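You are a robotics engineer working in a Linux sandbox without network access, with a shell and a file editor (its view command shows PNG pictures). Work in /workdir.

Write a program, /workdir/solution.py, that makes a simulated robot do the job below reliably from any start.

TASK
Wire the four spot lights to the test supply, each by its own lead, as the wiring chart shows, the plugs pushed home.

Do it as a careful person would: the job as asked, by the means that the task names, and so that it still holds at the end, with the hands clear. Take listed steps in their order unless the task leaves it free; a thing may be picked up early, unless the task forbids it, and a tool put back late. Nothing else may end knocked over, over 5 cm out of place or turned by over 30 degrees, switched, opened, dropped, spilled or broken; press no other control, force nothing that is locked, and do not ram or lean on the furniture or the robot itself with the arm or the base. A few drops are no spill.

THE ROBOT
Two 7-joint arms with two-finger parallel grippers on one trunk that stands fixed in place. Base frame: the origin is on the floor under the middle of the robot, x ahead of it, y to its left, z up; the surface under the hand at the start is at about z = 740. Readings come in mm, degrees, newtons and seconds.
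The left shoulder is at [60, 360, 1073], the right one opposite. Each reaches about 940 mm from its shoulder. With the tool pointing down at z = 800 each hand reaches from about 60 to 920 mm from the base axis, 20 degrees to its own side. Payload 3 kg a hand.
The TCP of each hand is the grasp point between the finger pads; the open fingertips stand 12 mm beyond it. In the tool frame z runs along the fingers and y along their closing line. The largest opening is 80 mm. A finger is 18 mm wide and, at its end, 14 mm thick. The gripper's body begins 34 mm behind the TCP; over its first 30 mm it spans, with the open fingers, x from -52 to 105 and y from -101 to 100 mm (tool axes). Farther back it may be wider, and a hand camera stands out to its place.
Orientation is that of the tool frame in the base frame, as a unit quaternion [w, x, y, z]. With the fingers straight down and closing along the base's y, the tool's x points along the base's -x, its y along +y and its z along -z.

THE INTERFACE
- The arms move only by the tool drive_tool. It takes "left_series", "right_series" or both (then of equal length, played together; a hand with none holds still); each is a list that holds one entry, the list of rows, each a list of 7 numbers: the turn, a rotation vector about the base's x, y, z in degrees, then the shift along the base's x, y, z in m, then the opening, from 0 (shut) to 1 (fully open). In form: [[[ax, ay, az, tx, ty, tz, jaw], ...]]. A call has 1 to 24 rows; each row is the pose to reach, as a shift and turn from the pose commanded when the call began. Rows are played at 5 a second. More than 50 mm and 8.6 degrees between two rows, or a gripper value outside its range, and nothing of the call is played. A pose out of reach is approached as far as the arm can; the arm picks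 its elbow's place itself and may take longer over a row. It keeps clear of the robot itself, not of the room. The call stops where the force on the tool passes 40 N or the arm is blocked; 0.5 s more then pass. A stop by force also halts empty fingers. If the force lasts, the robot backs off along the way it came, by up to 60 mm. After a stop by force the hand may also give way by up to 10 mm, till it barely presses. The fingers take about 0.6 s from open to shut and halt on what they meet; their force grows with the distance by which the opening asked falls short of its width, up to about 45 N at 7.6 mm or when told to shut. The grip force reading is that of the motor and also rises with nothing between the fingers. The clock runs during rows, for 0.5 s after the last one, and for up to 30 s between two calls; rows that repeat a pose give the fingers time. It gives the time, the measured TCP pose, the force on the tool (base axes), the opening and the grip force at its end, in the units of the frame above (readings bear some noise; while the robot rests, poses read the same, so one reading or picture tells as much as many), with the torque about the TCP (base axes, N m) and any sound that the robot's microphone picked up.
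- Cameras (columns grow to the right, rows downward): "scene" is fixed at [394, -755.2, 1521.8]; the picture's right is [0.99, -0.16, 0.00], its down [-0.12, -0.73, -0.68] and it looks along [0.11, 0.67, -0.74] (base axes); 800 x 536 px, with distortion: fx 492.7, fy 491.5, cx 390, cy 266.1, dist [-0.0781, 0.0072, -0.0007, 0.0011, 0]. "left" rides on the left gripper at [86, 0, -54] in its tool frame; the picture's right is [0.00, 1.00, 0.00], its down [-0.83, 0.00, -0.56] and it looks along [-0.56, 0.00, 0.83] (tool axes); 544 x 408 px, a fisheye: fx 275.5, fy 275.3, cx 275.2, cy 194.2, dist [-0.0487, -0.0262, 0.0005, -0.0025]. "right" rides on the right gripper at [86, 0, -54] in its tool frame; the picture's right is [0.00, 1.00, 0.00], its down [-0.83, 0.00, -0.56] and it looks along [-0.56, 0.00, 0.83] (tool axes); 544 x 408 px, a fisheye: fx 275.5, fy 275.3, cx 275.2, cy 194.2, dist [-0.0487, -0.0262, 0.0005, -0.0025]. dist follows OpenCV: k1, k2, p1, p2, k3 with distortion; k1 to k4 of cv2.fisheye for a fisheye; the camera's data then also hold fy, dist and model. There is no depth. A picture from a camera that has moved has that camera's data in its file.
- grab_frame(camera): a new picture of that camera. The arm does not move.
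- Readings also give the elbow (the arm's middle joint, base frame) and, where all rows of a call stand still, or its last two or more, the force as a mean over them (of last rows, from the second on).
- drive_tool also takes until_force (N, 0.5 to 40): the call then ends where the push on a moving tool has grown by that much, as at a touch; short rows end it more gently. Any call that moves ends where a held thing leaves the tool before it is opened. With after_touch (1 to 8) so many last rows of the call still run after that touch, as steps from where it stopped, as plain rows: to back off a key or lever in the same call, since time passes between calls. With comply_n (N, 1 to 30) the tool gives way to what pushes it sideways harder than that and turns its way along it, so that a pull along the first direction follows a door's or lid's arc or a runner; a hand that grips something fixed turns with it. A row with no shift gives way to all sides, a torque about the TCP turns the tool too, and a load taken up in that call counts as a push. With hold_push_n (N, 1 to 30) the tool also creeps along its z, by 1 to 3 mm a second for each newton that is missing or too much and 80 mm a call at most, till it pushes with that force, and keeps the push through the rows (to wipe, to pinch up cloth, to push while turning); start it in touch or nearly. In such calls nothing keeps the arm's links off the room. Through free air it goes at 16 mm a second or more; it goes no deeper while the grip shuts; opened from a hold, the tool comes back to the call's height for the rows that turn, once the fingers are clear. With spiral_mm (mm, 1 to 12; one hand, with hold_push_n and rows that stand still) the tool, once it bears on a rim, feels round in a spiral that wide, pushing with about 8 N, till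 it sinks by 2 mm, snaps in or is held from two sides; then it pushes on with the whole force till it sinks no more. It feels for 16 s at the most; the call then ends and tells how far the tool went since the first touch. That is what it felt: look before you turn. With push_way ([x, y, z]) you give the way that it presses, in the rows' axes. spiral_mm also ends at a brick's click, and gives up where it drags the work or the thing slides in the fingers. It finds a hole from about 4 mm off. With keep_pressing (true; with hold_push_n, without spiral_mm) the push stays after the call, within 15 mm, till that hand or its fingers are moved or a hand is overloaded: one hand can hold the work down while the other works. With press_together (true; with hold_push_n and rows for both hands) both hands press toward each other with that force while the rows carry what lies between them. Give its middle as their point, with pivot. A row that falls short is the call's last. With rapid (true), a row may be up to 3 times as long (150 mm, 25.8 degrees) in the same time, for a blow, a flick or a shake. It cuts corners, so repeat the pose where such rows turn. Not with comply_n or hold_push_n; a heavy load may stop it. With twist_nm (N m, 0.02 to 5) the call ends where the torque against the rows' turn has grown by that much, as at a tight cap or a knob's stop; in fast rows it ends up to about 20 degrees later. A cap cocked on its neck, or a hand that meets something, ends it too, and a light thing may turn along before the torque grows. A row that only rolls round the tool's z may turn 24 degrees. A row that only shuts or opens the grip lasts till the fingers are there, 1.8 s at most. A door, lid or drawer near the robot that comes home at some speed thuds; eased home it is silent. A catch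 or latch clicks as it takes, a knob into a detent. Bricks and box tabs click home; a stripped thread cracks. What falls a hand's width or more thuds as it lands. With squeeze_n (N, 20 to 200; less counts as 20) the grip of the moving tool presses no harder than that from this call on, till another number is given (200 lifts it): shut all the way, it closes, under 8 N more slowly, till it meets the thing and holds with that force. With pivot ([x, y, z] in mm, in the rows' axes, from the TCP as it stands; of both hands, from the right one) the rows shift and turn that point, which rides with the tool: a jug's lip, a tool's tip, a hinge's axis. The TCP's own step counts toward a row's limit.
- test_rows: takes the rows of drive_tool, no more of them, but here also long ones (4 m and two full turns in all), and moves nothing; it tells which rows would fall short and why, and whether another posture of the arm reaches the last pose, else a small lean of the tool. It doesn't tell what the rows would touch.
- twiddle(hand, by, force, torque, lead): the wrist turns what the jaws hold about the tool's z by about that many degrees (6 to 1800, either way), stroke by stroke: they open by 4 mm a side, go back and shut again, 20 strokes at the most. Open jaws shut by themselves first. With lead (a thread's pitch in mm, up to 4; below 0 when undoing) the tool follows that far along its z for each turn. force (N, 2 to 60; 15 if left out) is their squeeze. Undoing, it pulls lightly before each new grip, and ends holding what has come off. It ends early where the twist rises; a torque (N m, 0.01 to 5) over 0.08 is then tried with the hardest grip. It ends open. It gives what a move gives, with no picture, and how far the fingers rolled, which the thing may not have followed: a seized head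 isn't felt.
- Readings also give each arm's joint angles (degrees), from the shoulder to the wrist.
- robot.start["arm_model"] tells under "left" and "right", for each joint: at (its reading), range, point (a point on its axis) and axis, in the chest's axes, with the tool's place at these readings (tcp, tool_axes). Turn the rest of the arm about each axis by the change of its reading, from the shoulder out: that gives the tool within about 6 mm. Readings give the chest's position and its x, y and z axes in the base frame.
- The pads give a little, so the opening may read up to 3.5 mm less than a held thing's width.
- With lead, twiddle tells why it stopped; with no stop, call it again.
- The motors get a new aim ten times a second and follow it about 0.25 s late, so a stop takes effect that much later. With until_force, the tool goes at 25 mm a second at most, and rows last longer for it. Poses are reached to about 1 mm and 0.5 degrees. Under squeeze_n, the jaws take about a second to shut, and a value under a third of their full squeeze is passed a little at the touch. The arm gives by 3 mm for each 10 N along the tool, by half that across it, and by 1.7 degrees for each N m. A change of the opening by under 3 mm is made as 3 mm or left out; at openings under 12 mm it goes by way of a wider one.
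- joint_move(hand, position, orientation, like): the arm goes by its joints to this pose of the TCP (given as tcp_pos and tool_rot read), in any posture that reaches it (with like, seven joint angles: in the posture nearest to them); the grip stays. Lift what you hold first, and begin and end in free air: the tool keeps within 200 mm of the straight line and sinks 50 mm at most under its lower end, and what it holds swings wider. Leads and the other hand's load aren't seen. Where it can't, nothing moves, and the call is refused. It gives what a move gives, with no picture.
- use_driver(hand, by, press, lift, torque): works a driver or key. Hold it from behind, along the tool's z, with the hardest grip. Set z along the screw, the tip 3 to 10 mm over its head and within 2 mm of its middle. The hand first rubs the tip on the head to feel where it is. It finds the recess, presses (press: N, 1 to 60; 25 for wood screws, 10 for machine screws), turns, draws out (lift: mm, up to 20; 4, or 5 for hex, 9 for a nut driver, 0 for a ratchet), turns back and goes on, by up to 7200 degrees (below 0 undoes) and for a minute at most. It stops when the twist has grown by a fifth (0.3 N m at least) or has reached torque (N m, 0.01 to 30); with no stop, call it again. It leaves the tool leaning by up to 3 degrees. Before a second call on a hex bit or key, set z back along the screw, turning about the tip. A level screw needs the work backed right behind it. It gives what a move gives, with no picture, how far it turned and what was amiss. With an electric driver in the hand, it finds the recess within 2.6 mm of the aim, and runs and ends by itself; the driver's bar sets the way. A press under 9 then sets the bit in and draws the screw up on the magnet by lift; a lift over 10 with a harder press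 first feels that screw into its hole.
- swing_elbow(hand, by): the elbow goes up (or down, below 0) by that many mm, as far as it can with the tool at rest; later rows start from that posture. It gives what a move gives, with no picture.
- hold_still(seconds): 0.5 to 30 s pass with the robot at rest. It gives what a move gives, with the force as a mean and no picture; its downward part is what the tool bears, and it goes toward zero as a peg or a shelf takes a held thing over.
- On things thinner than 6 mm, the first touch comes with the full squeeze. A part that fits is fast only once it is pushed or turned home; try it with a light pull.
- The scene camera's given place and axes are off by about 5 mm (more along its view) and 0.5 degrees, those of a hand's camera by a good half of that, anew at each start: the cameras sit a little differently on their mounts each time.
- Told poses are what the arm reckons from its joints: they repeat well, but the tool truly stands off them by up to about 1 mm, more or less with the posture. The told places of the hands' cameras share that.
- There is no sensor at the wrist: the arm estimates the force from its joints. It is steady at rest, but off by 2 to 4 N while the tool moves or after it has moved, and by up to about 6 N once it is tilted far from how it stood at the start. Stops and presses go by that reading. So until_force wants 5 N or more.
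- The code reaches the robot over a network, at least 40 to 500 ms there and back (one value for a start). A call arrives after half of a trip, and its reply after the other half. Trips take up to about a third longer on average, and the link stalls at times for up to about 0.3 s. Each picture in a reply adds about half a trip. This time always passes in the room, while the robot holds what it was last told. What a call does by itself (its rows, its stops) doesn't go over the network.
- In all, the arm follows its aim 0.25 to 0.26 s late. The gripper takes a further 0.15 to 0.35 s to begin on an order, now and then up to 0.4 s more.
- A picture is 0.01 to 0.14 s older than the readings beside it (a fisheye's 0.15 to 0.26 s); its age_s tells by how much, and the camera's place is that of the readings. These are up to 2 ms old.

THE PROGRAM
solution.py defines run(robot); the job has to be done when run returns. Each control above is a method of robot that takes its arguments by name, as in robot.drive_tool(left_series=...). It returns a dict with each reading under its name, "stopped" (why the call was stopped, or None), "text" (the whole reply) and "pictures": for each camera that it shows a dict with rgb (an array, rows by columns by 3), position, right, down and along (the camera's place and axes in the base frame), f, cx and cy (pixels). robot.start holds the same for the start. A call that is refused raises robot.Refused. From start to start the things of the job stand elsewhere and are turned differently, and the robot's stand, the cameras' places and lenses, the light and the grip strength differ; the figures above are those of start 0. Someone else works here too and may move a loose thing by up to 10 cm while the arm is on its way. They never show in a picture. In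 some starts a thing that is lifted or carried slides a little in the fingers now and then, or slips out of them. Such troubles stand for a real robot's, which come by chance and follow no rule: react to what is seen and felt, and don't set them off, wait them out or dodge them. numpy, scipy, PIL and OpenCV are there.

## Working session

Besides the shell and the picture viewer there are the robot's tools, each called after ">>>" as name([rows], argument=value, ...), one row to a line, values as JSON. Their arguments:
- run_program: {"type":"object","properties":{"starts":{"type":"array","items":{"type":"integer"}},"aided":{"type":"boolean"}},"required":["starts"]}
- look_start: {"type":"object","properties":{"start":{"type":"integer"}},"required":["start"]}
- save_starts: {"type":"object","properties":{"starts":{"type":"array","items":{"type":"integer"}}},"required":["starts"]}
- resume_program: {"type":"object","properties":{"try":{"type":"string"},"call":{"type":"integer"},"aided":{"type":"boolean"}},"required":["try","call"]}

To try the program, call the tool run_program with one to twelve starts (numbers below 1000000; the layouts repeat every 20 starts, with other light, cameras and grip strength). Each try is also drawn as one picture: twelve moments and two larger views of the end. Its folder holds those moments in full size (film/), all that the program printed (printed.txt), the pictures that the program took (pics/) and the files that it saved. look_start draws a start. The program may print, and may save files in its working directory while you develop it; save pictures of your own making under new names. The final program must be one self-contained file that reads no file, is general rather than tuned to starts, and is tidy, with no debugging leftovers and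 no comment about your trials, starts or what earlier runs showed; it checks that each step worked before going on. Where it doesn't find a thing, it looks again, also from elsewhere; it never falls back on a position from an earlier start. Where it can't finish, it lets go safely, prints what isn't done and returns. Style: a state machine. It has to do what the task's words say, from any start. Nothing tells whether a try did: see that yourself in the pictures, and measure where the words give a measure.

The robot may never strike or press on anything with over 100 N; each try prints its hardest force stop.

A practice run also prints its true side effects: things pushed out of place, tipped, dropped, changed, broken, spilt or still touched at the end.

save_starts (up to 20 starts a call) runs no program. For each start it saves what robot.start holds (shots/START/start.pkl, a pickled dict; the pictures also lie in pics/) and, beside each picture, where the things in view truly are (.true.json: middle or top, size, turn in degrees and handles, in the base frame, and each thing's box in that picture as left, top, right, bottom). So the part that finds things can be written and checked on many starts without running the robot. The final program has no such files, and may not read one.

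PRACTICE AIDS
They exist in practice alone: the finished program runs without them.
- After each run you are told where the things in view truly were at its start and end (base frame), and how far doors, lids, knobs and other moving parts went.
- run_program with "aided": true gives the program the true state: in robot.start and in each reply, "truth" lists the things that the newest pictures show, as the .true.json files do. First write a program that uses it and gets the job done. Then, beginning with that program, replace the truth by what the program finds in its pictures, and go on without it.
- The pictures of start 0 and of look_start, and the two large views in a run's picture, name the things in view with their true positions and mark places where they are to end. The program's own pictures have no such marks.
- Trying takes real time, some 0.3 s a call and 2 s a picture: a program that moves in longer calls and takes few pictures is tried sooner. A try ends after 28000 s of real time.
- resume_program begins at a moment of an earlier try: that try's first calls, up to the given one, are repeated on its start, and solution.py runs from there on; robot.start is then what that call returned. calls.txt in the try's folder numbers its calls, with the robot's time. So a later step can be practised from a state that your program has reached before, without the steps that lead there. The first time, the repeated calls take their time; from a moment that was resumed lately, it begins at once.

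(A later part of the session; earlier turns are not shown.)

>>> run_program(starts=[180,181,182,183,184,185,186,187,188,189])

```text
start 180: the program ran to its end; ended at 598 s after 305 calls; force stops 0; side effects: none; picture: runs/029_start180/film.png
truly, at the start (base frame, mm): red lead middle [446.0, -77.0, 743.0]; red plug middle [423.0, 163.0, 747.0], turned 31.0 degrees; red plug middle [438.0, -318.0, 747.0], turned -88.0 degrees; blue lead middle [586.0, -87.0, 743.0]; blue plug middle [596.0, 142.0, 747.0], turned 15.0 degrees; blue plug middle [577.0, -315.0, 747.0], turned 17.0 degrees; yellow lead middle [426.0, -217.0, 743.0]; yellow plug middle [443.0, 23.0, 747.0], turned 4.0 degrees; yellow plug middle [409.0, -457.0, 747.0], turned 6.0 degrees; green lead middle [515.0, -118.0, 743.0]; green plug middle [490.0, 110.0, 747.0], turned 23.0 degrees; green plug middle [541.0, -345.0, 747.0], turned 21.0 degrees; green stick lamp middle [516.0, 311.0, 803.0], turned 30.0 degrees; red stick lamp middle [580.0, 311.0, 803.0], turned -130.0 degrees; red stick lamp middle [516.0, 375.0, 803.0], turned 150.0 degrees; green stick lamp middle [644.0, 311.0, 803.0], turned -170.0 degrees
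truly, at the end (base frame, mm): red lead middle [607.0, -107.0, 772.0]; red plug middle [660.0, 108.0, 780.0], turned 86.0 degrees; red plug middle [661.0, -328.0, 780.0], turned 112.0 degrees; blue lead middle [555.0, -60.0, 754.0]; blue plug middle [661.0, 60.0, 779.0], turned 14.0 degrees; blue plug middle [661.0, -165.0, 780.0], turned 171.0 degrees; yellow lead middle [598.0, -196.0, 769.0]; yellow plug middle [661.0, 10.0, 780.0], turned 81.0 degrees; yellow plug middle [661.0, -411.0, 780.0], turned -117.0 degrees; green lead middle [580.0, -169.0, 766.0]; green plug middle [661.0, -40.0, 780.0], turned 1.0 degrees; green plug middle [661.0, -247.0, 780.0], turned -158.0 degrees; green stick lamp middle [516.0, 439.0, 803.0], turned -50.0 degrees; red stick lamp middle [516.0, 375.0, 803.0], turned 150.0 degrees; green stick lamp middle [516.0, 311.0, 803.0], turned 30.0 degrees; green stick lamp middle [580.0, 439.0, 803.0], turned 110.0 degrees
All four lamps are wired as the chart shows.

start 181: the program ran to its end; ended at 556 s after 318 calls; force stops 0; side effects: none; picture: runs/029_start181/film.png
truly, at the start (base frame, mm): red lead middle [432.0, -107.0, 743.0]; red plug middle [412.0, 133.0, 747.0], turned -115.0 degrees; red plug middle [479.0, -344.0, 747.0], turned 44.0 degrees; blue lead middle [492.0, 87.0, 743.0]; blue plug middle [456.0, 313.0, 747.0], turned 26.0 degrees; blue plug middle [527.0, -139.0, 747.0], turned 28.0 degrees; yellow lead middle [316.0, 67.0, 743.0]; yellow plug middle [320.0, 308.0, 747.0], turned 7.0 degrees; yellow plug middle [313.0, -173.0, 747.0], turned 8.0 degrees; green lead middle [426.0, 19.0, 743.0]; green plug middle [397.0, 246.0, 747.0], turned 25.0 degrees; green plug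 middle [456.0, -208.0, 747.0], turned 23.0 degrees; green stick lamp middle [544.0, 461.0, 803.0], turned -170.0 degrees; wiring chart middle [832.0, 59.0, 908.0], turned -90.0 degrees; red stick lamp middle [480.0, 461.0, 803.0], turned -130.0 degrees; bowl guard middle [520.0, -520.0, 759.0], turned -90.0 degrees
truly, at the end (base frame, mm): red lead middle [508.0, 45.0, 770.0]; red plug middle [560.0, 259.0, 780.0], turned 87.0 degrees; red plug middle [561.0, -178.0, 780.0], turned 130.0 degrees; blue lead middle [478.0, 93.0, 760.0]; blue plug middle [561.0, 210.0, 780.0], turned 9.0 degrees; blue plug middle [561.0, -15.0, 780.0], turned 174.0 degrees; yellow lead middle [500.0, -46.0, 772.0]; yellow plug middle [561.0, 160.0, 780.0], turned -77.0 degrees; yellow plug middle [561.0, -261.0, 780.0], turned -139.0 degrees; green lead middle [452.0, 2.0, 754.0]; green plug middle [561.0, 110.0, 780.0], turned 12.0 degrees; green plug middle [561.0, -97.0, 780.0], turned -158.0 degrees; fan motor middle [340.0, -600.0, 797.0], turned -82.0 degrees; guard nut middle [355.0, -505.0, 746.0], turned -90.0 degrees; bowl guard middle [520.0, -520.0, 759.0], turned -90.0 degrees; leaflet middle [779.0, -730.0, 873.0], turned -90.0 degrees
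All four lamps are wired as the chart shows.

start 182: the program ran to its end; ended at 586 s after 320 calls; force stops 0; side effects: none; picture: runs/029_start182/film.png
truly, at the start (base frame, mm): red lead middle [366.0, -45.0, 743.0]; red plug middle [369.0, 196.0, 747.0], turned 9.0 degrees; red plug middle [363.0, -285.0, 747.0], turned 9.0 degrees; blue lead middle [498.0, 31.0, 743.0]; blue plug middle [507.0, 259.0, 747.0], turned 15.0 degrees; blue plug middle [490.0, -198.0, 747.0], turned 17.0 degrees; yellow lead middle [309.0, 18.0, 743.0]; yellow plug middle [321.0, 258.0, 747.0], turned 5.0 degrees; yellow plug middle [297.0, -223.0, 747.0], turned 6.0 degrees; green lead middle [483.0, -125.0, 743.0]; green plug middle [536.0, 98.0, 747.0], turned 44.0 degrees; green plug middle [454.0, -352.0, 747.0], turned 21.0 degrees; green stick lamp middle [544.0, 411.0, 803.0], turned -170.0 degrees; red stick lamp middle [480.0, 411.0, 803.0], turned -130.0 degrees; red stick lamp middle [544.0, 475.0, 803.0], turned -10.0 degrees; green stick lamp middle [416.0, 411.0, 803.0], turned 30.0 degrees
truly, at the end (base frame, mm): red lead middle [509.0, -6.0, 776.0]; red plug middle [560.0, 209.0, 780.0], turned 14.0 degrees; red plug middle [561.0, -228.0, 780.0], turned -102.0 degrees; blue lead middle [454.0, 43.0, 757.0]; blue plug middle [561.0, 160.0, 780.0], turned -51.0 degrees; blue plug middle [561.0, -65.0, 780.0], turned -63.0 degrees; yellow lead middle [500.0, -97.0, 774.0]; yellow plug middle [561.0, 109.0, 780.0], turned 83.0 degrees; yellow plug middle [561.0, -311.0, 780.0], turned -83.0 degrees; green lead middle [451.0, -49.0, 757.0]; green plug middle [561.0, 60.0, 780.0], turned 72.0 degrees; green plug middle [561.0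, -147.0, 780.0], turned -166.0 degrees; green stick lamp middle [416.0, 411.0, 803.0], turned 30.0 degrees; red stick lamp middle [416.0, 475.0, 803.0], turned 150.0 degrees; red stick lamp middle [480.0, 411.0, 803.0], turned -130.0 degrees; red stick lamp middle [480.0, 475.0, 803.0], turned -90.0 degrees
All four lamps are wired as the chart shows.

start 183: the program ran to its end; ended at 592 s after 335 calls; force stops 0; side effects: none; picture: runs/029_start183/film.png
truly, at the start (base frame, mm): red lead middle [417.0, -209.0, 743.0]; red plug middle [465.0, 26.0, 747.0], turned -40.0 degrees; red plug middle [369.0, -445.0, 747.0], turned 2.0 degrees; blue lead middle [373.0, -24.0, 743.0]; blue plug middle [406.0, 202.0, 747.0], turned 16.0 degrees; blue plug middle [389.0, -255.0, 747.0], turned 15.0 degrees; yellow lead middle [301.0, -40.0, 743.0]; yellow plug middle [333.0, 198.0, 747.0], turned 0.0 degrees; yellow plug middle [268.0, -279.0, 747.0], turned 2.0 degrees; green lead middle [463.0, -88.0, 743.0]; green plug middle [400.0, 132.0, 747.0], turned 31.0 degrees; green plug middle [527.0, -308.0, 747.0], turned 33.0 degrees; green stick lamp middle [544.0, 361.0, 803.0], turned -170.0 degrees; red stick lamp middle [480.0, 361.0, 803.0], turned -130.0 degrees; green stick lamp middle [416.0, 361.0, 803.0], turned 30.0 degrees; red stick lamp middle [544.0, 425.0, 803.0], turned -10.0 degrees
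truly, at the end (base frame, mm): red lead middle [512.0, -56.0, 772.0]; red plug middle [560.0, 159.0, 780.0], turned 20.0 degrees; red plug middle [561.0, -278.0, 780.0], turned -113.0 degrees; blue lead middle [448.0, 19.0, 757.0]; blue plug middle [561.0, 110.0, 780.0], turned 30.0 degrees; blue plug middle [561.0, -115.0, 780.0], turned -158.0 degrees; yellow lead middle [499.0, -147.0, 772.0]; yellow plug middle [561.0, 59.0, 780.0], turned 81.0 degrees; yellow plug middle [561.0, -361.0, 780.0], turned -175.0 degrees; green lead middle [453.0, -100.0, 755.0]; green plug middle [561.0, 10.0, 780.0], turned 4.0 degrees; green plug middle [561.0, -197.0, 780.0], turned -178.0 degrees; red stick lamp middle [416.0, 425.0, 803.0], turned 150.0 degrees; green stick lamp middle [416.0, 361.0, 803.0], turned 30.0 degrees; green stick lamp middle [416.0, 489.0, 803.0], turned -50.0 degrees; red stick lamp middle [480.0, 425.0, 803.0], turned -90.0 degrees
All four lamps are wired as the chart shows.

start 184: the program ran to its end; ended at 604 s after 352 calls; force stops 0; side effects: none; picture: runs/029_start184/film.png
truly, at the start (base frame, mm): red lead middle [444.0, -206.0, 743.0]; red plug middle [417.0, 34.0, 747.0], turned 16.0 degrees; red plug middle [471.0, -445.0, 747.0], turned 16.0 degrees; blue lead middle [535.0, -85.0, 744.0]; blue plug middle [540.0, 140.0, 747.0], turned 0.0 degrees; blue plug middle [530.0, -309.0, 747.0], turned -87.0 degrees; yellow lead middle [389.0, -71.0, 743.0]; yellow plug middle [386.0, 170.0, 747.0], turned 8.0 degrees; yellow plug middle [391.0, -312.0, 747.0], turned 10.0 degrees; green lead middle [523.0, -217.0, 744.0]; green plug middle [528.0, 5.0, 747.0], turned -87.0 degrees; green plug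 middle [526.0, -442.0, 747.0], turned 8.0 degrees; green stick lamp middle [544.0, 361.0, 803.0], turned -170.0 degrees; red stick lamp middle [480.0, 361.0, 803.0], turned -130.0 degrees; red stick lamp middle [544.0, 425.0, 803.0], turned -10.0 degrees; green stick lamp middle [416.0, 361.0, 803.0], turned 30.0 degrees
truly, at the end (base frame, mm): red lead middle [509.0, -56.0, 776.0]; red plug middle [560.0, 159.0, 780.0], turned 90.0 degrees; red plug middle [561.0, -279.0, 780.0], turned 106.0 degrees; blue lead middle [460.0, -16.0, 756.0]; blue plug middle [561.0, 110.0, 780.0], turned 37.0 degrees; blue plug middle [561.0, -115.0, 780.0], turned 34.0 degrees; yellow lead middle [501.0, -146.0, 774.0]; yellow plug middle [561.0, 59.0, 780.0], turned 85.0 degrees; yellow plug middle [561.0, -361.0, 780.0], turned 21.0 degrees; green lead middle [477.0, -117.0, 757.0]; green plug middle [560.0, 10.0, 780.0], turned 94.0 degrees; green plug middle [561.0, -197.0, 780.0], turned 91.0 degrees; red stick lamp middle [416.0, 425.0, 803.0], turned 150.0 degrees; green stick lamp middle [416.0, 361.0, 803.0], turned 30.0 degrees; red stick lamp middle [480.0, 425.0, 803.0], turned -90.0 degrees; red stick lamp middle [480.0, 361.0, 803.0], turned -130.0 degrees
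All four lamps are wired as the chart shows.

start 185: the program ran to its end; ended at 616 s after 321 calls; force stops 0; side effects: none; picture: runs/029_start185/film.png
truly, at the start (base frame, mm): red lead middle [500.0, -171.0, 743.0]; red plug middle [558.0, 63.0, 747.0], turned -5.0 degrees; red plug middle [443.0, -405.0, 747.0], turned -4.0 degrees; blue lead middle [490.0, -2.0, 743.0]; blue plug middle [500.0, 227.0, 747.0], turned 15.0 degrees; blue plug middle [479.0, -230.0, 747.0], turned 16.0 degrees; yellow lead middle [339.0, -39.0, 743.0]; yellow plug middle [339.0, 202.0, 747.0], turned 36.0 degrees; yellow plug middle [339.0, -280.0, 747.0], turned 12.0 degrees; green lead middle [387.0, 44.0, 743.0]; green plug middle [338.0, 267.0, 747.0], turned 85.0 degrees; green plug middle [411.0, -185.0, 747.0], turned 42.0 degrees; wiring chart middle [763.0, -44.0, 908.0], turned -91.0 degrees; red stick lamp middle [480.0, 411.0, 803.0], turned -130.0 degrees; green stick lamp middle [544.0, 411.0, 803.0], turned -170.0 degrees; green stick lamp middle [416.0, 411.0, 803.0], turned 30.0 degrees
truly, at the end (base frame, mm): red lead middle [514.0, -6.0, 768.0]; red plug middle [560.0, 209.0, 780.0], turned -70.0 degrees; red plug middle [561.0, -228.0, 780.0], turned -172.0 degrees; blue lead middle [453.0, 45.0, 757.0]; blue plug middle [560.0, 160.0, 779.0], turned 8.0 degrees; blue plug middle [561.0, -65.0, 780.0], turned 3.0 degrees; yellow lead middle [499.0, -96.0, 771.0]; yellow plug middle [561.0, 110.0, 780.0], turned 79.0 degrees; yellow plug middle [561.0, -311.0, 780.0], turned -155.0 degrees; green lead middle [449.0, -45.0, 757.0]; green plug middle [560.0, 60.0, 779.0], turned -1.0 degrees; green plug middle [561.0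, -147.0, 780.0], turned -10.0 degrees; green stick lamp middle [416.0, 411.0, 803.0], turned 30.0 degrees; red stick lamp middle [416.0, 475.0, 803.0], turned 150.0 degrees; red stick lamp middle [480.0, 411.0, 803.0], turned -130.0 degrees; red stick lamp middle [480.0, 475.0, 803.0], turned -90.0 degrees
All four lamps are wired as the chart shows.

start 186: the program ran to its end; ended at 554 s after 304 calls; force stops 0; side effects: none; picture: runs/029_start186/film.png
truly, at the start (base frame, mm): red lead middle [451.0, -161.0, 743.0]; red plug middle [464.0, 80.0, 747.0], turned 6.0 degrees; red plug middle [438.0, -401.0, 747.0], turned 7.0 degrees; blue lead middle [495.0, 21.0, 743.0]; blue plug middle [512.0, 249.0, 747.0], turned 13.0 degrees; blue plug middle [479.0, -207.0, 747.0], turned 15.0 degrees; yellow lead middle [295.0, -17.0, 743.0]; yellow plug middle [317.0, 223.0, 747.0], turned 2.0 degrees; yellow plug middle [273.0, -257.0, 747.0], turned 4.0 degrees; green lead middle [402.0, -78.0, 743.0]; green plug middle [400.0, 151.0, 747.0], turned 18.0 degrees; green plug middle [405.0, -307.0, 747.0], turned 15.0 degrees; green stick lamp middle [544.0, 411.0, 803.0], turned -170.0 degrees; red stick lamp middle [480.0, 411.0, 803.0], turned -130.0 degrees; green stick lamp middle [416.0, 411.0, 803.0], turned 30.0 degrees; red stick lamp middle [544.0, 475.0, 803.0], turned -10.0 degrees
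truly, at the end (base frame, mm): red lead middle [512.0, -5.0, 771.0]; red plug middle [560.0, 209.0, 780.0], turned -60.0 degrees; red plug middle [561.0, -228.0, 780.0], turned -58.0 degrees; blue lead middle [455.0, 39.0, 756.0]; blue plug middle [560.0, 159.0, 780.0], turned 67.0 degrees; blue plug middle [561.0, -65.0, 780.0], turned -74.0 degrees; yellow lead middle [500.0, -97.0, 773.0]; yellow plug middle [561.0, 110.0, 780.0], turned 87.0 degrees; yellow plug middle [561.0, -311.0, 780.0], turned -179.0 degrees; green lead middle [450.0, -47.0, 756.0]; green plug middle [560.0, 60.0, 779.0], turned 41.0 degrees; green plug middle [561.0, -147.0, 780.0], turned -179.0 degrees; green stick lamp middle [416.0, 411.0, 803.0], turned 30.0 degrees; red stick lamp middle [416.0, 475.0, 803.0], turned 150.0 degrees; red stick lamp middle [480.0, 411.0, 803.0], turned -130.0 degrees; red stick lamp middle [480.0, 475.0, 803.0], turned -90.0 degrees
All four lamps are wired as the chart shows.

start 187: the program ran to its end; ended at 543 s after 302 calls; force stops 0; side effects: none; picture: runs/029_start187/film.png
truly, at the start (base frame, mm): red lead middle [370.0, -268.0, 744.0]; red plug middle [363.0, -30.0, 747.0], turned -83.0 degrees; red plug middle [370.0, -506.0, 747.0], turned -24.0 degrees; blue lead middle [451.0, -168.0, 743.0]; blue plug middle [393.0, 54.0, 747.0], turned 32.0 degrees; blue plug middle [510.0, -389.0, 747.0], turned 34.0 degrees; yellow lead middle [291.0, -155.0, 743.0]; yellow plug middle [274.0, 85.0, 747.0], turned 12.0 degrees; yellow plug middle [309.0, -395.0, 747.0], turned 13.0 degrees; green lead middle [385.0, -139.0, 743.0]; green plug middle [355.0, 87.0, 747.0], turned -57.0 degrees; green plug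 middle [413.0, -366.0, 747.0], turned 57.0 degrees; green stick lamp middle [544.0, 261.0, 803.0], turned -170.0 degrees; red stick lamp middle [480.0, 261.0, 803.0], turned -130.0 degrees; green stick lamp middle [416.0, 261.0, 803.0], turned 30.0 degrees; wiring chart middle [798.0, -230.0, 908.0], turned -99.0 degrees
truly, at the end (base frame, mm): red lead middle [508.0, -156.0, 773.0]; red plug middle [560.0, 59.0, 780.0], turned 85.0 degrees; red plug middle [561.0, -378.0, 780.0], turned 101.0 degrees; blue lead middle [454.0, -107.0, 755.0]; blue plug middle [561.0, 10.0, 780.0], turned 62.0 degrees; blue plug middle [561.0, -215.0, 779.0], turned -162.0 degrees; yellow lead middle [500.0, -246.0, 772.0]; yellow plug middle [561.0, -40.0, 780.0], turned -81.0 degrees; yellow plug middle [561.0, -461.0, 780.0], turned -175.0 degrees; green lead middle [450.0, -194.0, 756.0]; green plug middle [561.0, -90.0, 780.0], turned 16.0 degrees; green plug middle [560.0, -296.0, 780.0], turned 106.0 degrees; green stick lamp middle [416.0, 389.0, 803.0], turned -50.0 degrees; green stick lamp middle [480.0, 389.0, 803.0], turned 110.0 degrees; red stick lamp middle [416.0, 325.0, 803.0], turned 150.0 degrees; red stick lamp middle [480.0, 325.0, 803.0], turned -90.0 degrees
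All four lamps are wired as the chart shows.

start 188: the program ran to its end; ended at 672 s after 336 calls; force stops 0; side effects: none; picture: runs/029_start188/film.png
truly, at the start (base frame, mm): red lead middle [333.0, -133.0, 743.0]; red plug middle [282.0, 103.0, 747.0], turned 21.0 degrees; red plug middle [383.0, -368.0, 747.0], turned 22.0 degrees; blue lead middle [496.0, -200.0, 743.0]; blue plug middle [501.0, 29.0, 747.0], turned 16.0 degrees; blue plug middle [491.0, -429.0, 747.0], turned 18.0 degrees; yellow lead middle [396.0, -306.0, 743.0]; yellow plug middle [411.0, -65.0, 747.0], turned 12.0 degrees; yellow plug middle [378.0, -545.0, 747.0], turned 9.0 degrees; green lead middle [544.0, -257.0, 743.0]; green plug middle [558.0, -29.0, 747.0], turned 13.0 degrees; green plug middle [529.0, -485.0, 747.0], turned 11.0 degrees; wiring chart middle [823.0, -196.0, 908.0], turned -89.0 degrees; green stick lamp middle [544.0, 261.0, 803.0], turned -170.0 degrees; red stick lamp middle [480.0, 261.0, 803.0], turned -130.0 degrees; bowl guard middle [520.0, -720.0, 759.0], turned -90.0 degrees
truly, at the end (base frame, mm): red lead middle [510.0, -156.0, 776.0]; red plug middle [560.0, 59.0, 780.0], turned -51.0 degrees; red plug middle [561.0, -378.0, 780.0], turned 124.0 degrees; blue lead middle [455.0, -112.0, 757.0]; blue plug middle [560.0, 10.0, 779.0], turned -4.0 degrees; blue plug middle [561.0, -215.0, 780.0], turned 128.0 degrees; yellow lead middle [497.0, -242.0, 771.0]; yellow plug middle [561.0, -41.0, 780.0], turned -86.0 degrees; yellow plug middle [561.0, -461.0, 780.0], turned 167.0 degrees; green lead middle [458.0, -207.0, 755.0]; green plug middle [561.0, -90.0, 779.0], turned 23.0 degrees; green plug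 middle [561.0, -297.0, 780.0], turned 165.0 degrees; green stick lamp middle [480.0, 389.0, 803.0], turned 110.0 degrees; red stick lamp middle [480.0, 325.0, 803.0], turned -90.0 degrees; yellow stick lamp middle [544.0, 389.0, 803.0], turned 70.0 degrees; guard nut middle [355.0, -705.0, 746.0], turned -90.0 degrees
All four lamps are wired as the chart shows.

start 189: the program ran to its end; ended at 486 s after 288 calls; force stops 0; side effects: none; picture: runs/029_start189/film.png
truly, at the start (base frame, mm): red lead middle [395.0, -166.0, 743.0]; red plug middle [396.0, 73.0, 747.0], turned -21.0 degrees; red plug middle [395.0, -407.0, 747.0], turned 36.0 degrees; blue lead middle [509.0, -106.0, 743.0]; blue plug middle [543.0, 120.0, 747.0], turned 9.0 degrees; blue plug middle [475.0, -332.0, 747.0], turned 11.0 degrees; yellow lead middle [300.0, -29.0, 743.0]; yellow plug middle [268.0, 210.0, 747.0], turned 15.0 degrees; yellow plug middle [332.0, -267.0, 747.0], turned 17.0 degrees; green lead middle [396.0, -24.0, 743.0]; green plug middle [350.0, 198.0, 747.0], turned 15.0 degrees; green plug middle [434.0, -248.0, 747.0], turned 6.0 degrees; wiring chart middle [801.0, -123.0, 908.0], turned -87.0 degrees; green stick lamp middle [544.0, 361.0, 803.0], turned -170.0 degrees; red stick lamp middle [480.0, 361.0, 803.0], turned -130.0 degrees; red stick lamp middle [544.0, 425.0, 803.0], turned -10.0 degrees
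truly, at the end (base frame, mm): red lead middle [508.0, -56.0, 774.0]; red plug middle [560.0, 158.0, 780.0], turned 74.0 degrees; red plug middle [561.0, -279.0, 780.0], turned 91.0 degrees; blue lead middle [455.0, -11.0, 756.0]; blue plug middle [560.0, 110.0, 779.0], turned 19.0 degrees; blue plug middle [561.0, -115.0, 780.0], turned -8.0 degrees; yellow lead middle [499.0, -147.0, 772.0]; yellow plug middle [560.0, 59.0, 779.0], turned 45.0 degrees; yellow plug middle [561.0, -361.0, 780.0], turned -151.0 degrees; green lead middle [451.0, -92.0, 756.0]; green plug middle [561.0, 10.0, 780.0], turned 25.0 degrees; green plug middle [561.0, -197.0, 780.0], turned -151.0 degrees; red stick lamp middle [416.0, 425.0, 803.0], turned 150.0 degrees; green stick lamp middle [416.0, 361.0, 803.0], turned 30.0 degrees; green stick lamp middle [416.0, 489.0, 803.0], turned -50.0 degrees; red stick lamp middle [480.0, 425.0, 803.0], turned -90.0 degrees
All four lamps are wired as the chart shows.
```

View /workdir/runs/029_start184/film.png

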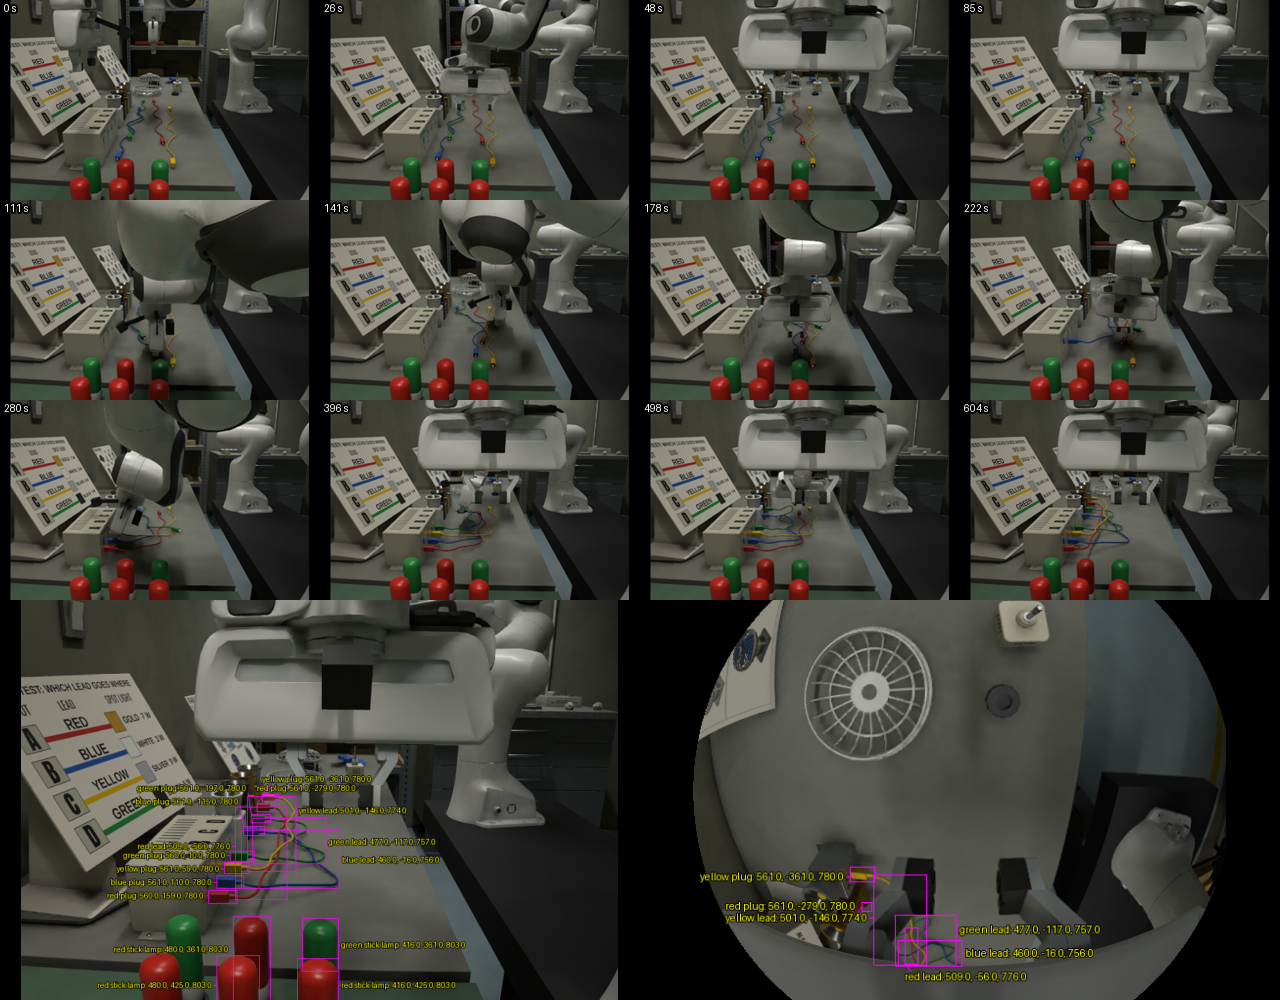

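>>> run_program(starts=[190,191,192,193,194,195,196,197,198,199])

```text
start 190: the program ran to its end; ended at 593 s after 335 calls; force stops 0; side effects: none; picture: runs/030_start190/film.png
truly, at the start (base frame, mm): red lead middle [491.0, -204.0, 744.0]; red plug middle [516.0, 34.0, 747.0], turned 4.0 degrees; red plug middle [470.0, -443.0, 747.0], turned -180.0 degrees; blue lead middle [466.0, -147.0, 757.0]; blue plug middle [458.0, 78.0, 747.0], turned 0.0 degrees; blue plug middle [513.0, -366.0, 747.0], turned -158.0 degrees; yellow lead middle [341.0, -73.0, 743.0]; yellow plug middle [362.0, 165.0, 747.0], turned -1.0 degrees; yellow plug middle [293.0, -307.0, 747.0], turned -17.0 degrees; green lead middle [348.0, -118.0, 743.0]; green plug middle [309.0, 105.0, 747.0], turned 16.0 degrees; green plug middle [413.0, -336.0, 747.0], turned -149.0 degrees; green stick lamp middle [544.0, 311.0, 803.0], turned -170.0 degrees; red stick lamp middle [480.0, 311.0, 803.0], turned -130.0 degrees; red stick lamp middle [544.0, 375.0, 803.0], turned -10.0 degrees; red stick lamp middle [480.0, 375.0, 803.0], turned -90.0 degrees
truly, at the end (base frame, mm): red lead middle [514.0, -106.0, 768.0]; red plug middle [560.0, 109.0, 780.0], turned 65.0 degrees; red plug middle [561.0, -328.0, 780.0], turned -152.0 degrees; blue lead middle [504.0, -39.0, 761.0]; blue plug middle [561.0, 60.0, 779.0], turned -166.0 degrees; blue plug middle [561.0, -165.0, 780.0], turned -115.0 degrees; yellow lead middle [499.0, -197.0, 772.0]; yellow plug middle [561.0, 9.0, 780.0], turned 70.0 degrees; yellow plug middle [561.0, -411.0, 780.0], turned -164.0 degrees; green lead middle [450.0, -144.0, 756.0]; green plug middle [561.0, -40.0, 780.0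], turned 25.0 degrees; green plug middle [561.0, -247.0, 779.0], turned -164.0 degrees; guard nut middle [355.0, -655.0, 746.0], turned -90.0 degrees; bowl guard middle [520.0, -670.0, 759.0], turned -90.0 degrees; fan motor middle [340.0, -750.0, 797.0], turned -82.0 degrees
All four lamps are wired as the chart shows.

start 191: the program ran to its end; ended at 651 s after 335 calls; force stops 0; side effects: none; picture: runs/030_start191/film.png
truly, at the start (base frame, mm): red lead middle [390.0, -157.0, 743.0]; red plug middle [360.0, 82.0, 747.0], turned -82.0 degrees; red plug middle [418.0, -396.0, 747.0], turned 19.0 degrees; blue lead middle [520.0, -117.0, 744.0]; blue plug middle [545.0, 110.0, 747.0], turned 12.0 degrees; blue plug middle [499.0, -344.0, 747.0], turned 178.0 degrees; yellow lead middle [339.0, -81.0, 743.0]; yellow plug middle [378.0, 157.0, 747.0], turned 17.0 degrees; yellow plug middle [300.0, -319.0, 747.0], turned -99.0 degrees; green lead middle [513.0, -60.0, 744.0]; green plug middle [456.0, 160.0, 747.0], turned 5.0 degrees; green plug middle [562.0, -282.0, 747.0], turned 20.0 degrees; wiring chart middle [796.0, -152.0, 908.0], turned -93.0 degrees; green stick lamp middle [544.0, 361.0, 803.0], turned -170.0 degrees; red stick lamp middle [480.0, 361.0, 803.0], turned -130.0 degrees; red stick lamp middle [544.0, 425.0, 803.0], turned -10.0 degrees
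truly, at the end (base frame, mm): red lead middle [512.0, -56.0, 778.0]; red plug middle [560.0, 159.0, 780.0], turned -40.0 degrees; blue lead middle [452.0, -3.0, 757.0]; blue plug middle [560.0, 110.0, 780.0], turned 53.0 degrees; blue plug middle [561.0, -115.0, 780.0], turned -135.0 degrees; yellow lead middle [495.0, -146.0, 772.0]; yellow plug middle [561.0, 60.0, 780.0], turned -70.0 degrees; yellow plug middle [561.0, -361.0, 780.0], turned -108.0 degrees; green lead middle [486.0, -136.0, 759.0]; green plug middle [561.0, 10.0, 780.0], turned 26.0 degrees; green plug middle [561.0, -197.0, 780.0], turned -50.0 degrees; red stick lamp middle [416.0, 425.0, 803.0], turned 150.0 degrees; green stick lamp middle [416.0, 361.0, 803.0], turned 30.0 degrees; green stick lamp middle [416.0, 489.0, 803.0], turned -50.0 degrees; red stick lamp middle [480.0, 425.0, 803.0], turned -90.0 degrees; red stick lamp middle [480.0, 361.0, 803.0], turned -130.0 degrees
All four lamps are wired as the chart shows.

start 192: the program ran to its end; ended at 811 s after 371 calls; force stops 0; side effects: none; picture: runs/030_start192/film.png
truly, at the start (base frame, mm): red lead middle [408.0, -154.0, 743.0]; red plug middle [389.0, 86.0, 747.0], turned 14.0 degrees; red plug middle [427.0, -394.0, 747.0], turned 14.0 degrees; blue lead middle [545.0, -144.0, 743.0]; blue plug middle [529.0, 84.0, 747.0], turned 22.0 degrees; blue plug middle [562.0, -372.0, 747.0], turned 23.0 degrees; yellow lead middle [341.0, -158.0, 743.0]; yellow plug middle [305.0, 80.0, 747.0], turned 16.0 degrees; yellow plug middle [377.0, -396.0, 747.0], turned 18.0 degrees; green lead middle [489.0, -50.0, 743.0]; green plug middle [473.0, 178.0, 747.0], turned 21.0 degrees; green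 plug middle [505.0, -279.0, 747.0], turned 18.0 degrees; green stick lamp middle [544.0, 361.0, 803.0], turned -170.0 degrees; red stick lamp middle [480.0, 361.0, 803.0], turned -130.0 degrees; red stick lamp middle [544.0, 425.0, 803.0], turned -10.0 degrees; wiring chart middle [805.0, -29.0, 908.0], turned -86.0 degrees
truly, at the end (base frame, mm): red lead middle [508.0, -56.0, 774.0]; red plug middle [560.0, 158.0, 780.0], turned 78.0 degrees; blue lead middle [455.0, -10.0, 755.0]; blue plug middle [561.0, 110.0, 780.0], turned 15.0 degrees; blue plug middle [561.0, -115.0, 780.0], turned -57.0 degrees; yellow lead middle [493.0, -145.0, 771.0]; yellow plug middle [561.0, 59.0, 780.0], turned 87.0 degrees; yellow plug middle [561.0, -361.0, 780.0], turned -89.0 degrees; green lead middle [495.0, -133.0, 768.0]; green plug middle [560.0, 10.0, 779.0], turned -3.0 degrees; green plug middle [560.0, -197.0, 779.0], turned -176.0 degrees; red stick lamp middle [416.0, 425.0, 803.0], turned 150.0 degrees; green stick lamp middle [416.0, 361.0, 803.0], turned 30.0 degrees; green stick lamp middle [416.0, 489.0, 803.0], turned -50.0 degrees; red stick lamp middle [480.0, 425.0, 803.0], turned -90.0 degrees; red stick lamp middle [480.0, 361.0, 803.0], turned -130.0 degrees
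carry: the green plug has slid in the fingers
All four lamps are wired as the chart shows.

start 193: the program ran to its end; ended at 528 s after 301 calls; force stops 0; side effects: none; picture: runs/030_start193/film.png
truly, at the start (base frame, mm): red lead middle [396.0, -125.0, 743.0]; red plug middle [376.0, 115.0, 747.0], turned 34.0 degrees; red plug middle [440.0, -362.0, 747.0], turned 41.0 degrees; blue lead middle [441.0, 20.0, 743.0]; blue plug middle [398.0, 242.0, 747.0], turned 11.0 degrees; blue plug middle [485.0, -202.0, 747.0], turned -11.0 degrees; yellow lead middle [337.0, -36.0, 743.0]; yellow plug middle [333.0, 204.0, 747.0], turned 18.0 degrees; yellow plug middle [341.0, -277.0, 747.0], turned 25.0 degrees; green lead middle [448.0, 19.0, 744.0]; green plug middle [487.0, 244.0, 747.0], turned 9.0 degrees; green plug middle [413.0, -208.0, 747.0], turned 1.0 degrees; wiring chart middle [796.0, -68.0, 908.0], turned -88.0 degrees; red stick lamp middle [480.0, 411.0, 803.0], turned -130.0 degrees; green stick lamp middle [544.0, 411.0, 803.0], turned -170.0 degrees; green stick lamp middle [416.0, 411.0, 803.0], turned 30.0 degrees
truly, at the end (base frame, mm): red lead middle [508.0, -5.0, 775.0]; red plug middle [560.0, 209.0, 780.0], turned 85.0 degrees; red plug middle [560.0, -228.0, 779.0], turned 169.0 degrees; blue lead middle [452.0, 48.0, 757.0]; blue plug middle [561.0, 160.0, 780.0], turned -7.0 degrees; blue plug middle [561.0, -65.0, 780.0], turned 177.0 degrees; yellow lead middle [499.0, -98.0, 773.0]; yellow plug middle [560.0, 109.0, 780.0], turned 66.0 degrees; yellow plug middle [561.0, -311.0, 780.0], turned -171.0 degrees; green lead middle [450.0, -42.0, 756.0]; green plug middle [561.0, 60.0, 780.0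], turned 47.0 degrees; green plug middle [561.0, -147.0, 780.0], turned 1.0 degrees; green stick lamp middle [416.0, 411.0, 803.0], turned 30.0 degrees; red stick lamp middle [416.0, 475.0, 803.0], turned 150.0 degrees; red stick lamp middle [480.0, 411.0, 803.0], turned -130.0 degrees; red stick lamp middle [480.0, 475.0, 803.0], turned -90.0 degrees
All four lamps are wired as the chart shows.

start 194: the program ran to its end; ended at 564 s after 304 calls; force stops 0; side effects: none; picture: runs/030_start194/film.png
truly, at the start (base frame, mm): red lead middle [354.0, -88.0, 743.0]; red plug middle [346.0, 156.0, 747.0], turned 66.0 degrees; red plug middle [338.0, -329.0, 747.0], turned -99.0 degrees; blue lead middle [517.0, -135.0, 743.0]; blue plug middle [473.0, 90.0, 747.0], turned 28.0 degrees; blue plug middle [561.0, -359.0, 747.0], turned 30.0 degrees; yellow lead middle [328.0, -246.0, 743.0]; yellow plug middle [304.0, -25.0, 747.0], turned -35.0 degrees; yellow plug middle [381.0, -469.0, 747.0], turned -18.0 degrees; green lead middle [426.0, -59.0, 743.0]; green plug middle [444.0, 169.0, 747.0], turned 12.0 degrees; green plug middle [408.0, -287.0, 747.0], turned 10.0 degrees; light switch rocker middle [935.0, -300.0, 1193.0], turned to 7.0 degrees (shut -7.0, open 7.0); wiring chart middle [814.0, -132.0, 908.0], turned -86.0 degrees; green stick lamp middle [416.0, 311.0, 803.0], turned 30.0 degrees; red stick lamp middle [480.0, 311.0, 803.0], turned -130.0 degrees
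truly, at the end (base frame, mm): red lead middle [509.0, -106.0, 776.0]; red plug middle [560.0, 109.0, 780.0], turned -80.0 degrees; red plug middle [561.0, -328.0, 780.0], turned -151.0 degrees; blue lead middle [455.0, -61.0, 756.0]; blue plug middle [561.0, 60.0, 780.0], turned 0.0 degrees; blue plug middle [561.0, -165.0, 780.0], turned -152.0 degrees; yellow lead middle [503.0, -197.0, 773.0]; yellow plug middle [561.0, 10.0, 780.0], turned 89.0 degrees; yellow plug middle [561.0, -410.0, 780.0], turned 122.0 degrees; green lead middle [451.0, -135.0, 754.0]; green plug middle [561.0, -40.0, 780.0], turned 8.0 degrees; green plug middle [561.0, -247.0, 779.0], turned 168.0 degrees; green stick lamp middle [416.0, 439.0, 803.0], turned -50.0 degrees; red stick lamp middle [416.0, 375.0, 803.0], turned 150.0 degrees; green stick lamp middle [480.0, 439.0, 803.0], turned 110.0 degrees; red stick lamp middle [480.0, 375.0, 803.0], turned -90.0 degrees
truly, parts that move: light switch rocker turns from -7 (shut) to 7 (open) degrees: 7 at the start, 7 to 7 on the way, 7 at the end
All four lamps are wired as the chart shows.

start 195: the program ran to its end; ended at 641 s after 342 calls; force stops 0; side effects: none; picture: runs/030_start195/film.png
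truly, at the start (base frame, mm): red lead middle [382.0, -150.0, 743.0]; red plug middle [369.0, 90.0, 747.0], turned 12.0 degrees; red plug middle [395.0, -391.0, 747.0], turned 13.0 degrees; blue lead middle [547.0, -184.0, 743.0]; blue plug middle [553.0, 43.0, 747.0], turned 18.0 degrees; blue plug middle [567.0, -414.0, 747.0], turned 69.0 degrees; yellow lead middle [329.0, -169.0, 743.0]; yellow plug middle [309.0, 71.0, 747.0], turned 12.0 degrees; yellow plug middle [350.0, -409.0, 747.0], turned 14.0 degrees; green lead middle [494.0, -26.0, 743.0]; green plug middle [460.0, 200.0, 747.0], turned 27.0 degrees; green plug middle [528.0, -253.0, 747.0], turned 25.0 degrees; green stick lamp middle [544.0, 361.0, 803.0], turned -170.0 degrees; red stick lamp middle [480.0, 361.0, 803.0], turned -130.0 degrees; wiring chart middle [783.0, -25.0, 908.0], turned -95.0 degrees; green stick lamp middle [416.0, 361.0, 803.0], turned 30.0 degrees
truly, at the end (base frame, mm): red lead middle [508.0, -55.0, 773.0]; red plug middle [561.0, 160.0, 780.0], turned -89.0 degrees; red plug middle [561.0, -278.0, 780.0], turned 132.0 degrees; blue lead middle [452.0, 24.0, 754.0]; blue plug middle [561.0, 110.0, 780.0], turned 31.0 degrees; blue plug middle [561.0, -115.0, 780.0], turned 175.0 degrees; yellow lead middle [500.0, -147.0, 775.0]; yellow plug middle [561.0, 59.0, 780.0], turned 70.0 degrees; yellow plug middle [561.0, -361.0, 780.0], turned -138.0 degrees; green lead middle [480.0, -113.0, 761.0]; green plug middle [561.0, 10.0, 780.0], turned 39.0 degrees; green plug middle [561.0, -197.0, 780.0], turned -18.0 degrees; red stick lamp middle [416.0, 425.0, 803.0], turned 150.0 degrees; green stick lamp middle [416.0, 361.0, 803.0], turned 30.0 degrees; green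 stick lamp middle [416.0, 489.0, 803.0], turned -50.0 degrees; red stick lamp middle [480.0, 425.0, 803.0], turned -90.0 degrees
All four lamps are wired as the chart shows.

start 196: the program ran to its end; ended at 594 s after 338 calls; force stops 0; side effects: none; picture: runs/030_start196/film.png
truly, at the start (base frame, mm): red lead middle [511.0, -122.0, 743.0]; red plug middle [570.0, 112.0, 747.0], turned -6.0 degrees; red plug middle [445.0, -352.0, 747.0], turned -5.0 degrees; blue lead middle [553.0, -29.0, 743.0]; blue plug middle [544.0, 199.0, 747.0], turned 28.0 degrees; blue plug middle [580.0, -257.0, 747.0], turned 31.0 degrees; yellow lead middle [370.0, -141.0, 743.0]; yellow plug middle [363.0, 99.0, 747.0], turned 9.0 degrees; yellow plug middle [378.0, -382.0, 747.0], turned 11.0 degrees; green lead middle [478.0, -147.0, 743.0]; green plug middle [465.0, 82.0, 747.0], turned 25.0 degrees; green plug middle [490.0, -376.0, 747.0], turned -177.0 degrees; green stick lamp middle [594.0, 361.0, 803.0], turned -170.0 degrees; red stick lamp middle [530.0, 361.0, 803.0], turned -130.0 degrees; green stick lamp middle [466.0, 361.0, 803.0], turned 30.0 degrees; red stick lamp middle [594.0, 425.0, 803.0], turned -10.0 degrees
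truly, at the end (base frame, mm): red lead middle [562.0, -55.0, 773.0]; red plug middle [610.0, 159.0, 780.0], turned 16.0 degrees; red plug middle [611.0, -279.0, 780.0], turned 98.0 degrees; blue lead middle [504.0, -6.0, 754.0]; blue plug middle [611.0, 110.0, 779.0], turned 4.0 degrees; blue plug middle [611.0, -115.0, 779.0], turned -170.0 degrees; yellow lead middle [549.0, -143.0, 767.0]; yellow plug middle [611.0, 60.0, 780.0], turned -54.0 degrees; yellow plug middle [611.0, -360.0, 779.0], turned 176.0 degrees; green lead middle [502.0, -104.0, 758.0]; green plug middle [611.0, 10.0, 780.0], turned 8.0 degrees; green plug middle [611.0, -197.0, 780.0], turned -97.0 degrees; red stick lamp middle [466.0, 425.0, 803.0], turned 150.0 degrees; green stick lamp middle [466.0, 361.0, 803.0], turned 30.0 degrees; green stick lamp middle [466.0, 489.0, 803.0], turned -50.0 degrees; red stick lamp middle [530.0, 425.0, 803.0], turned -90.0 degrees
All four lamps are wired as the chart shows.

start 197: the program ran to its end; ended at 679 s after 373 calls; force stops 0; side effects: none; picture: runs/030_start197/film.png
truly, at the start (base frame, mm): red lead middle [524.0, -213.0, 743.0]; red plug middle [469.0, 22.0, 747.0], turned 22.0 degrees; red plug middle [578.0, -447.0, 747.0], turned 23.0 degrees; blue lead middle [609.0, -31.0, 743.0]; blue plug middle [586.0, 197.0, 747.0], turned 25.0 degrees; blue plug middle [633.0, -258.0, 747.0], turned 20.0 degrees; yellow lead middle [444.0, -188.0, 743.0]; yellow plug middle [389.0, 46.0, 747.0], turned 21.0 degrees; yellow plug middle [500.0, -423.0, 747.0], turned 22.0 degrees; green lead middle [620.0, -142.0, 743.0]; green plug middle [637.0, 88.0, 747.0], turned 61.0 degrees; green plug middle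 [657.0, -369.0, 747.0], turned 54.0 degrees; green stick lamp middle [516.0, 361.0, 803.0], turned 30.0 degrees; red stick lamp middle [580.0, 361.0, 803.0], turned -130.0 degrees; green stick lamp middle [644.0, 361.0, 803.0], turned -170.0 degrees; red stick lamp middle [516.0, 425.0, 803.0], turned 150.0 degrees
truly, at the end (base frame, mm): red lead middle [608.0, -56.0, 772.0]; red plug middle [660.0, 158.0, 780.0], turned 81.0 degrees; red plug middle [661.0, -278.0, 780.0], turned 172.0 degrees; blue lead middle [555.0, -7.0, 755.0]; blue plug middle [660.0, 110.0, 779.0], turned 7.0 degrees; blue plug middle [661.0, -115.0, 780.0], turned -178.0 degrees; yellow lead middle [600.0, -146.0, 772.0]; yellow plug middle [661.0, 60.0, 780.0], turned 76.0 degrees; yellow plug middle [661.0, -361.0, 779.0], turned 178.0 degrees; green lead middle [545.0, -96.0, 757.0]; green plug middle [660.0, 10.0, 779.0], turned 11.0 degrees; green plug middle [661.0, -197.0, 779.0], turned -172.0 degrees; red stick lamp middle [516.0, 425.0, 803.0], turned 150.0 degrees; green stick lamp middle [516.0, 361.0, 803.0], turned 30.0 degrees; green stick lamp middle [516.0, 489.0, 803.0], turned -50.0 degrees; guard nut middle [455.0, -605.0, 746.0], turned -90.0 degrees
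carry: the red plug has slid in the fingers
All four lamps are wired as the chart shows.

start 198: the program ran to its end; ended at 614 s after 299 calls; force stops 0; side effects: none; picture: runs/030_start198/film.png
truly, at the start (base frame, mm): red lead middle [454.0, 60.0, 743.0]; red plug middle [475.0, 300.0, 747.0], turned -5.0 degrees; red plug middle [429.0, -180.0, 747.0], turned 19.0 degrees; blue lead middle [568.0, 37.0, 743.0]; blue plug middle [556.0, 265.0, 747.0], turned 20.0 degrees; blue plug middle [581.0, -191.0, 747.0], turned 22.0 degrees; yellow lead middle [339.0, -7.0, 743.0]; yellow plug middle [354.0, 233.0, 747.0], turned 4.0 degrees; yellow plug middle [325.0, -247.0, 747.0], turned 6.0 degrees; green lead middle [440.0, 55.0, 743.0]; green plug middle [417.0, 282.0, 747.0], turned 23.0 degrees; green plug middle [466.0, -172.0, 747.0], turned -172.0 degrees; green stick lamp middle [466.0, 461.0, 803.0], turned 30.0 degrees; red stick lamp middle [530.0, 461.0, 803.0], turned -130.0 degrees; green stick lamp middle [594.0, 461.0, 803.0], turned -170.0 degrees; red stick lamp middle [466.0, 525.0, 803.0], turned 150.0 degrees
truly, at the end (base frame, mm): red lead middle [557.0, 44.0, 774.0]; red plug middle [610.0, 258.0, 780.0], turned 76.0 degrees; blue lead middle [506.0, 91.0, 756.0]; blue plug middle [611.0, 210.0, 780.0], turned 14.0 degrees; blue plug middle [611.0, -15.0, 780.0], turned -52.0 degrees; yellow lead middle [547.0, -47.0, 774.0]; yellow plug middle [610.0, 159.0, 780.0], turned 72.0 degrees; yellow plug middle [611.0, -261.0, 780.0], turned 155.0 degrees; green lead middle [536.0, -26.0, 766.0]; green plug middle [610.0, 110.0, 779.0], turned 3.0 degrees; green plug middle [611.0, -97.0, 780.0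], turned -56.0 degrees; green stick lamp middle [466.0, 461.0, 803.0], turned 30.0 degrees; red stick lamp middle [466.0, 525.0, 803.0], turned 150.0 degrees; fan motor middle [390.0, -600.0, 797.0], turned -82.0 degrees; red stick lamp middle [530.0, 461.0, 803.0], turned -130.0 degrees; red stick lamp middle [530.0, 525.0, 803.0], turned -90.0 degrees
All four lamps are wired as the chart shows.

start 199: the program ran to its end; ended at 576 s after 326 calls; force stops 0; side effects: none; picture: runs/030_start199/film.png
truly, at the start (base frame, mm): red lead middle [359.0, -38.0, 743.0]; red plug middle [349.0, 199.0, 747.0], turned -158.0 degrees; red plug middle [370.0, -276.0, 747.0], turned -26.0 degrees; blue lead middle [515.0, 78.0, 743.0]; blue plug middle [466.0, 301.0, 747.0], turned 30.0 degrees; blue plug middle [565.0, -146.0, 747.0], turned 32.0 degrees; yellow lead middle [363.0, 28.0, 744.0]; yellow plug middle [391.0, 260.0, 747.0], turned -68.0 degrees; yellow plug middle [336.0, -206.0, 747.0], turned -172.0 degrees; green lead middle [421.0, -40.0, 743.0]; green plug middle [418.0, 189.0, 747.0], turned 21.0 degrees; green plug middle [425.0, -268.0, 747.0], turned 19.0 degrees; red stick lamp middle [480.0, 461.0, 803.0], turned -130.0 degrees; green stick lamp middle [544.0, 461.0, 803.0], turned -170.0 degrees; green stick lamp middle [416.0, 461.0, 803.0], turned 30.0 degrees; red stick lamp middle [480.0, 525.0, 803.0], turned -90.0 degrees
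truly, at the end (base frame, mm): red lead middle [508.0, 44.0, 775.0]; red plug middle [560.0, 258.0, 780.0], turned 75.0 degrees; red plug middle [560.0, -178.0, 780.0], turned 133.0 degrees; blue lead middle [454.0, 93.0, 756.0]; blue plug middle [561.0, 210.0, 780.0], turned 7.0 degrees; blue plug middle [561.0, -15.0, 780.0], turned -14.0 degrees; yellow lead middle [504.0, -46.0, 774.0]; yellow plug middle [561.0, 160.0, 780.0], turned 88.0 degrees; yellow plug middle [561.0, -261.0, 780.0], turned -174.0 degrees; green lead middle [451.0, 2.0, 755.0]; green plug middle [561.0, 110.0, 780.0], turned 44.0 degrees; green plug middle [561.0, -97.0, 779.0], turned 180.0 degrees; green stick lamp middle [416.0, 461.0, 803.0], turned 30.0 degrees; red stick lamp middle [480.0, 461.0, 803.0], turned -130.0 degrees; red stick lamp middle [416.0, 525.0, 803.0], turned 150.0 degrees; fan motor middle [340.0, -600.0, 797.0], turned -82.0 degrees
All four lamps are wired as the chart shows.
```

```bash
cd /workdir; python3 - <<'EOF'
import glob,cv2,numpy as np
ims=[]
for s in (191,192,198):
    f=sorted(glob.glob(f'runs/030_start{s}/pics/*right*.png'))[-2]
    im=cv2.imread(f); im=np.clip(im.astype(float)*130/np.median(im),0,255).astype(np.uint8)
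    im=cv2.resize(im[20:260,110:370],None,fx=2,fy=2,interpolation=cv2.INTER_CUBIC); cv2.putText(im,f'{s} '+f.split('/')[-1],(4,16),0,0.5,(0,255,255),1); ims.append(im)
cv2.imwrite('v/a.png',np.hstack(ims))
EOF
```

```text
(no output)
```

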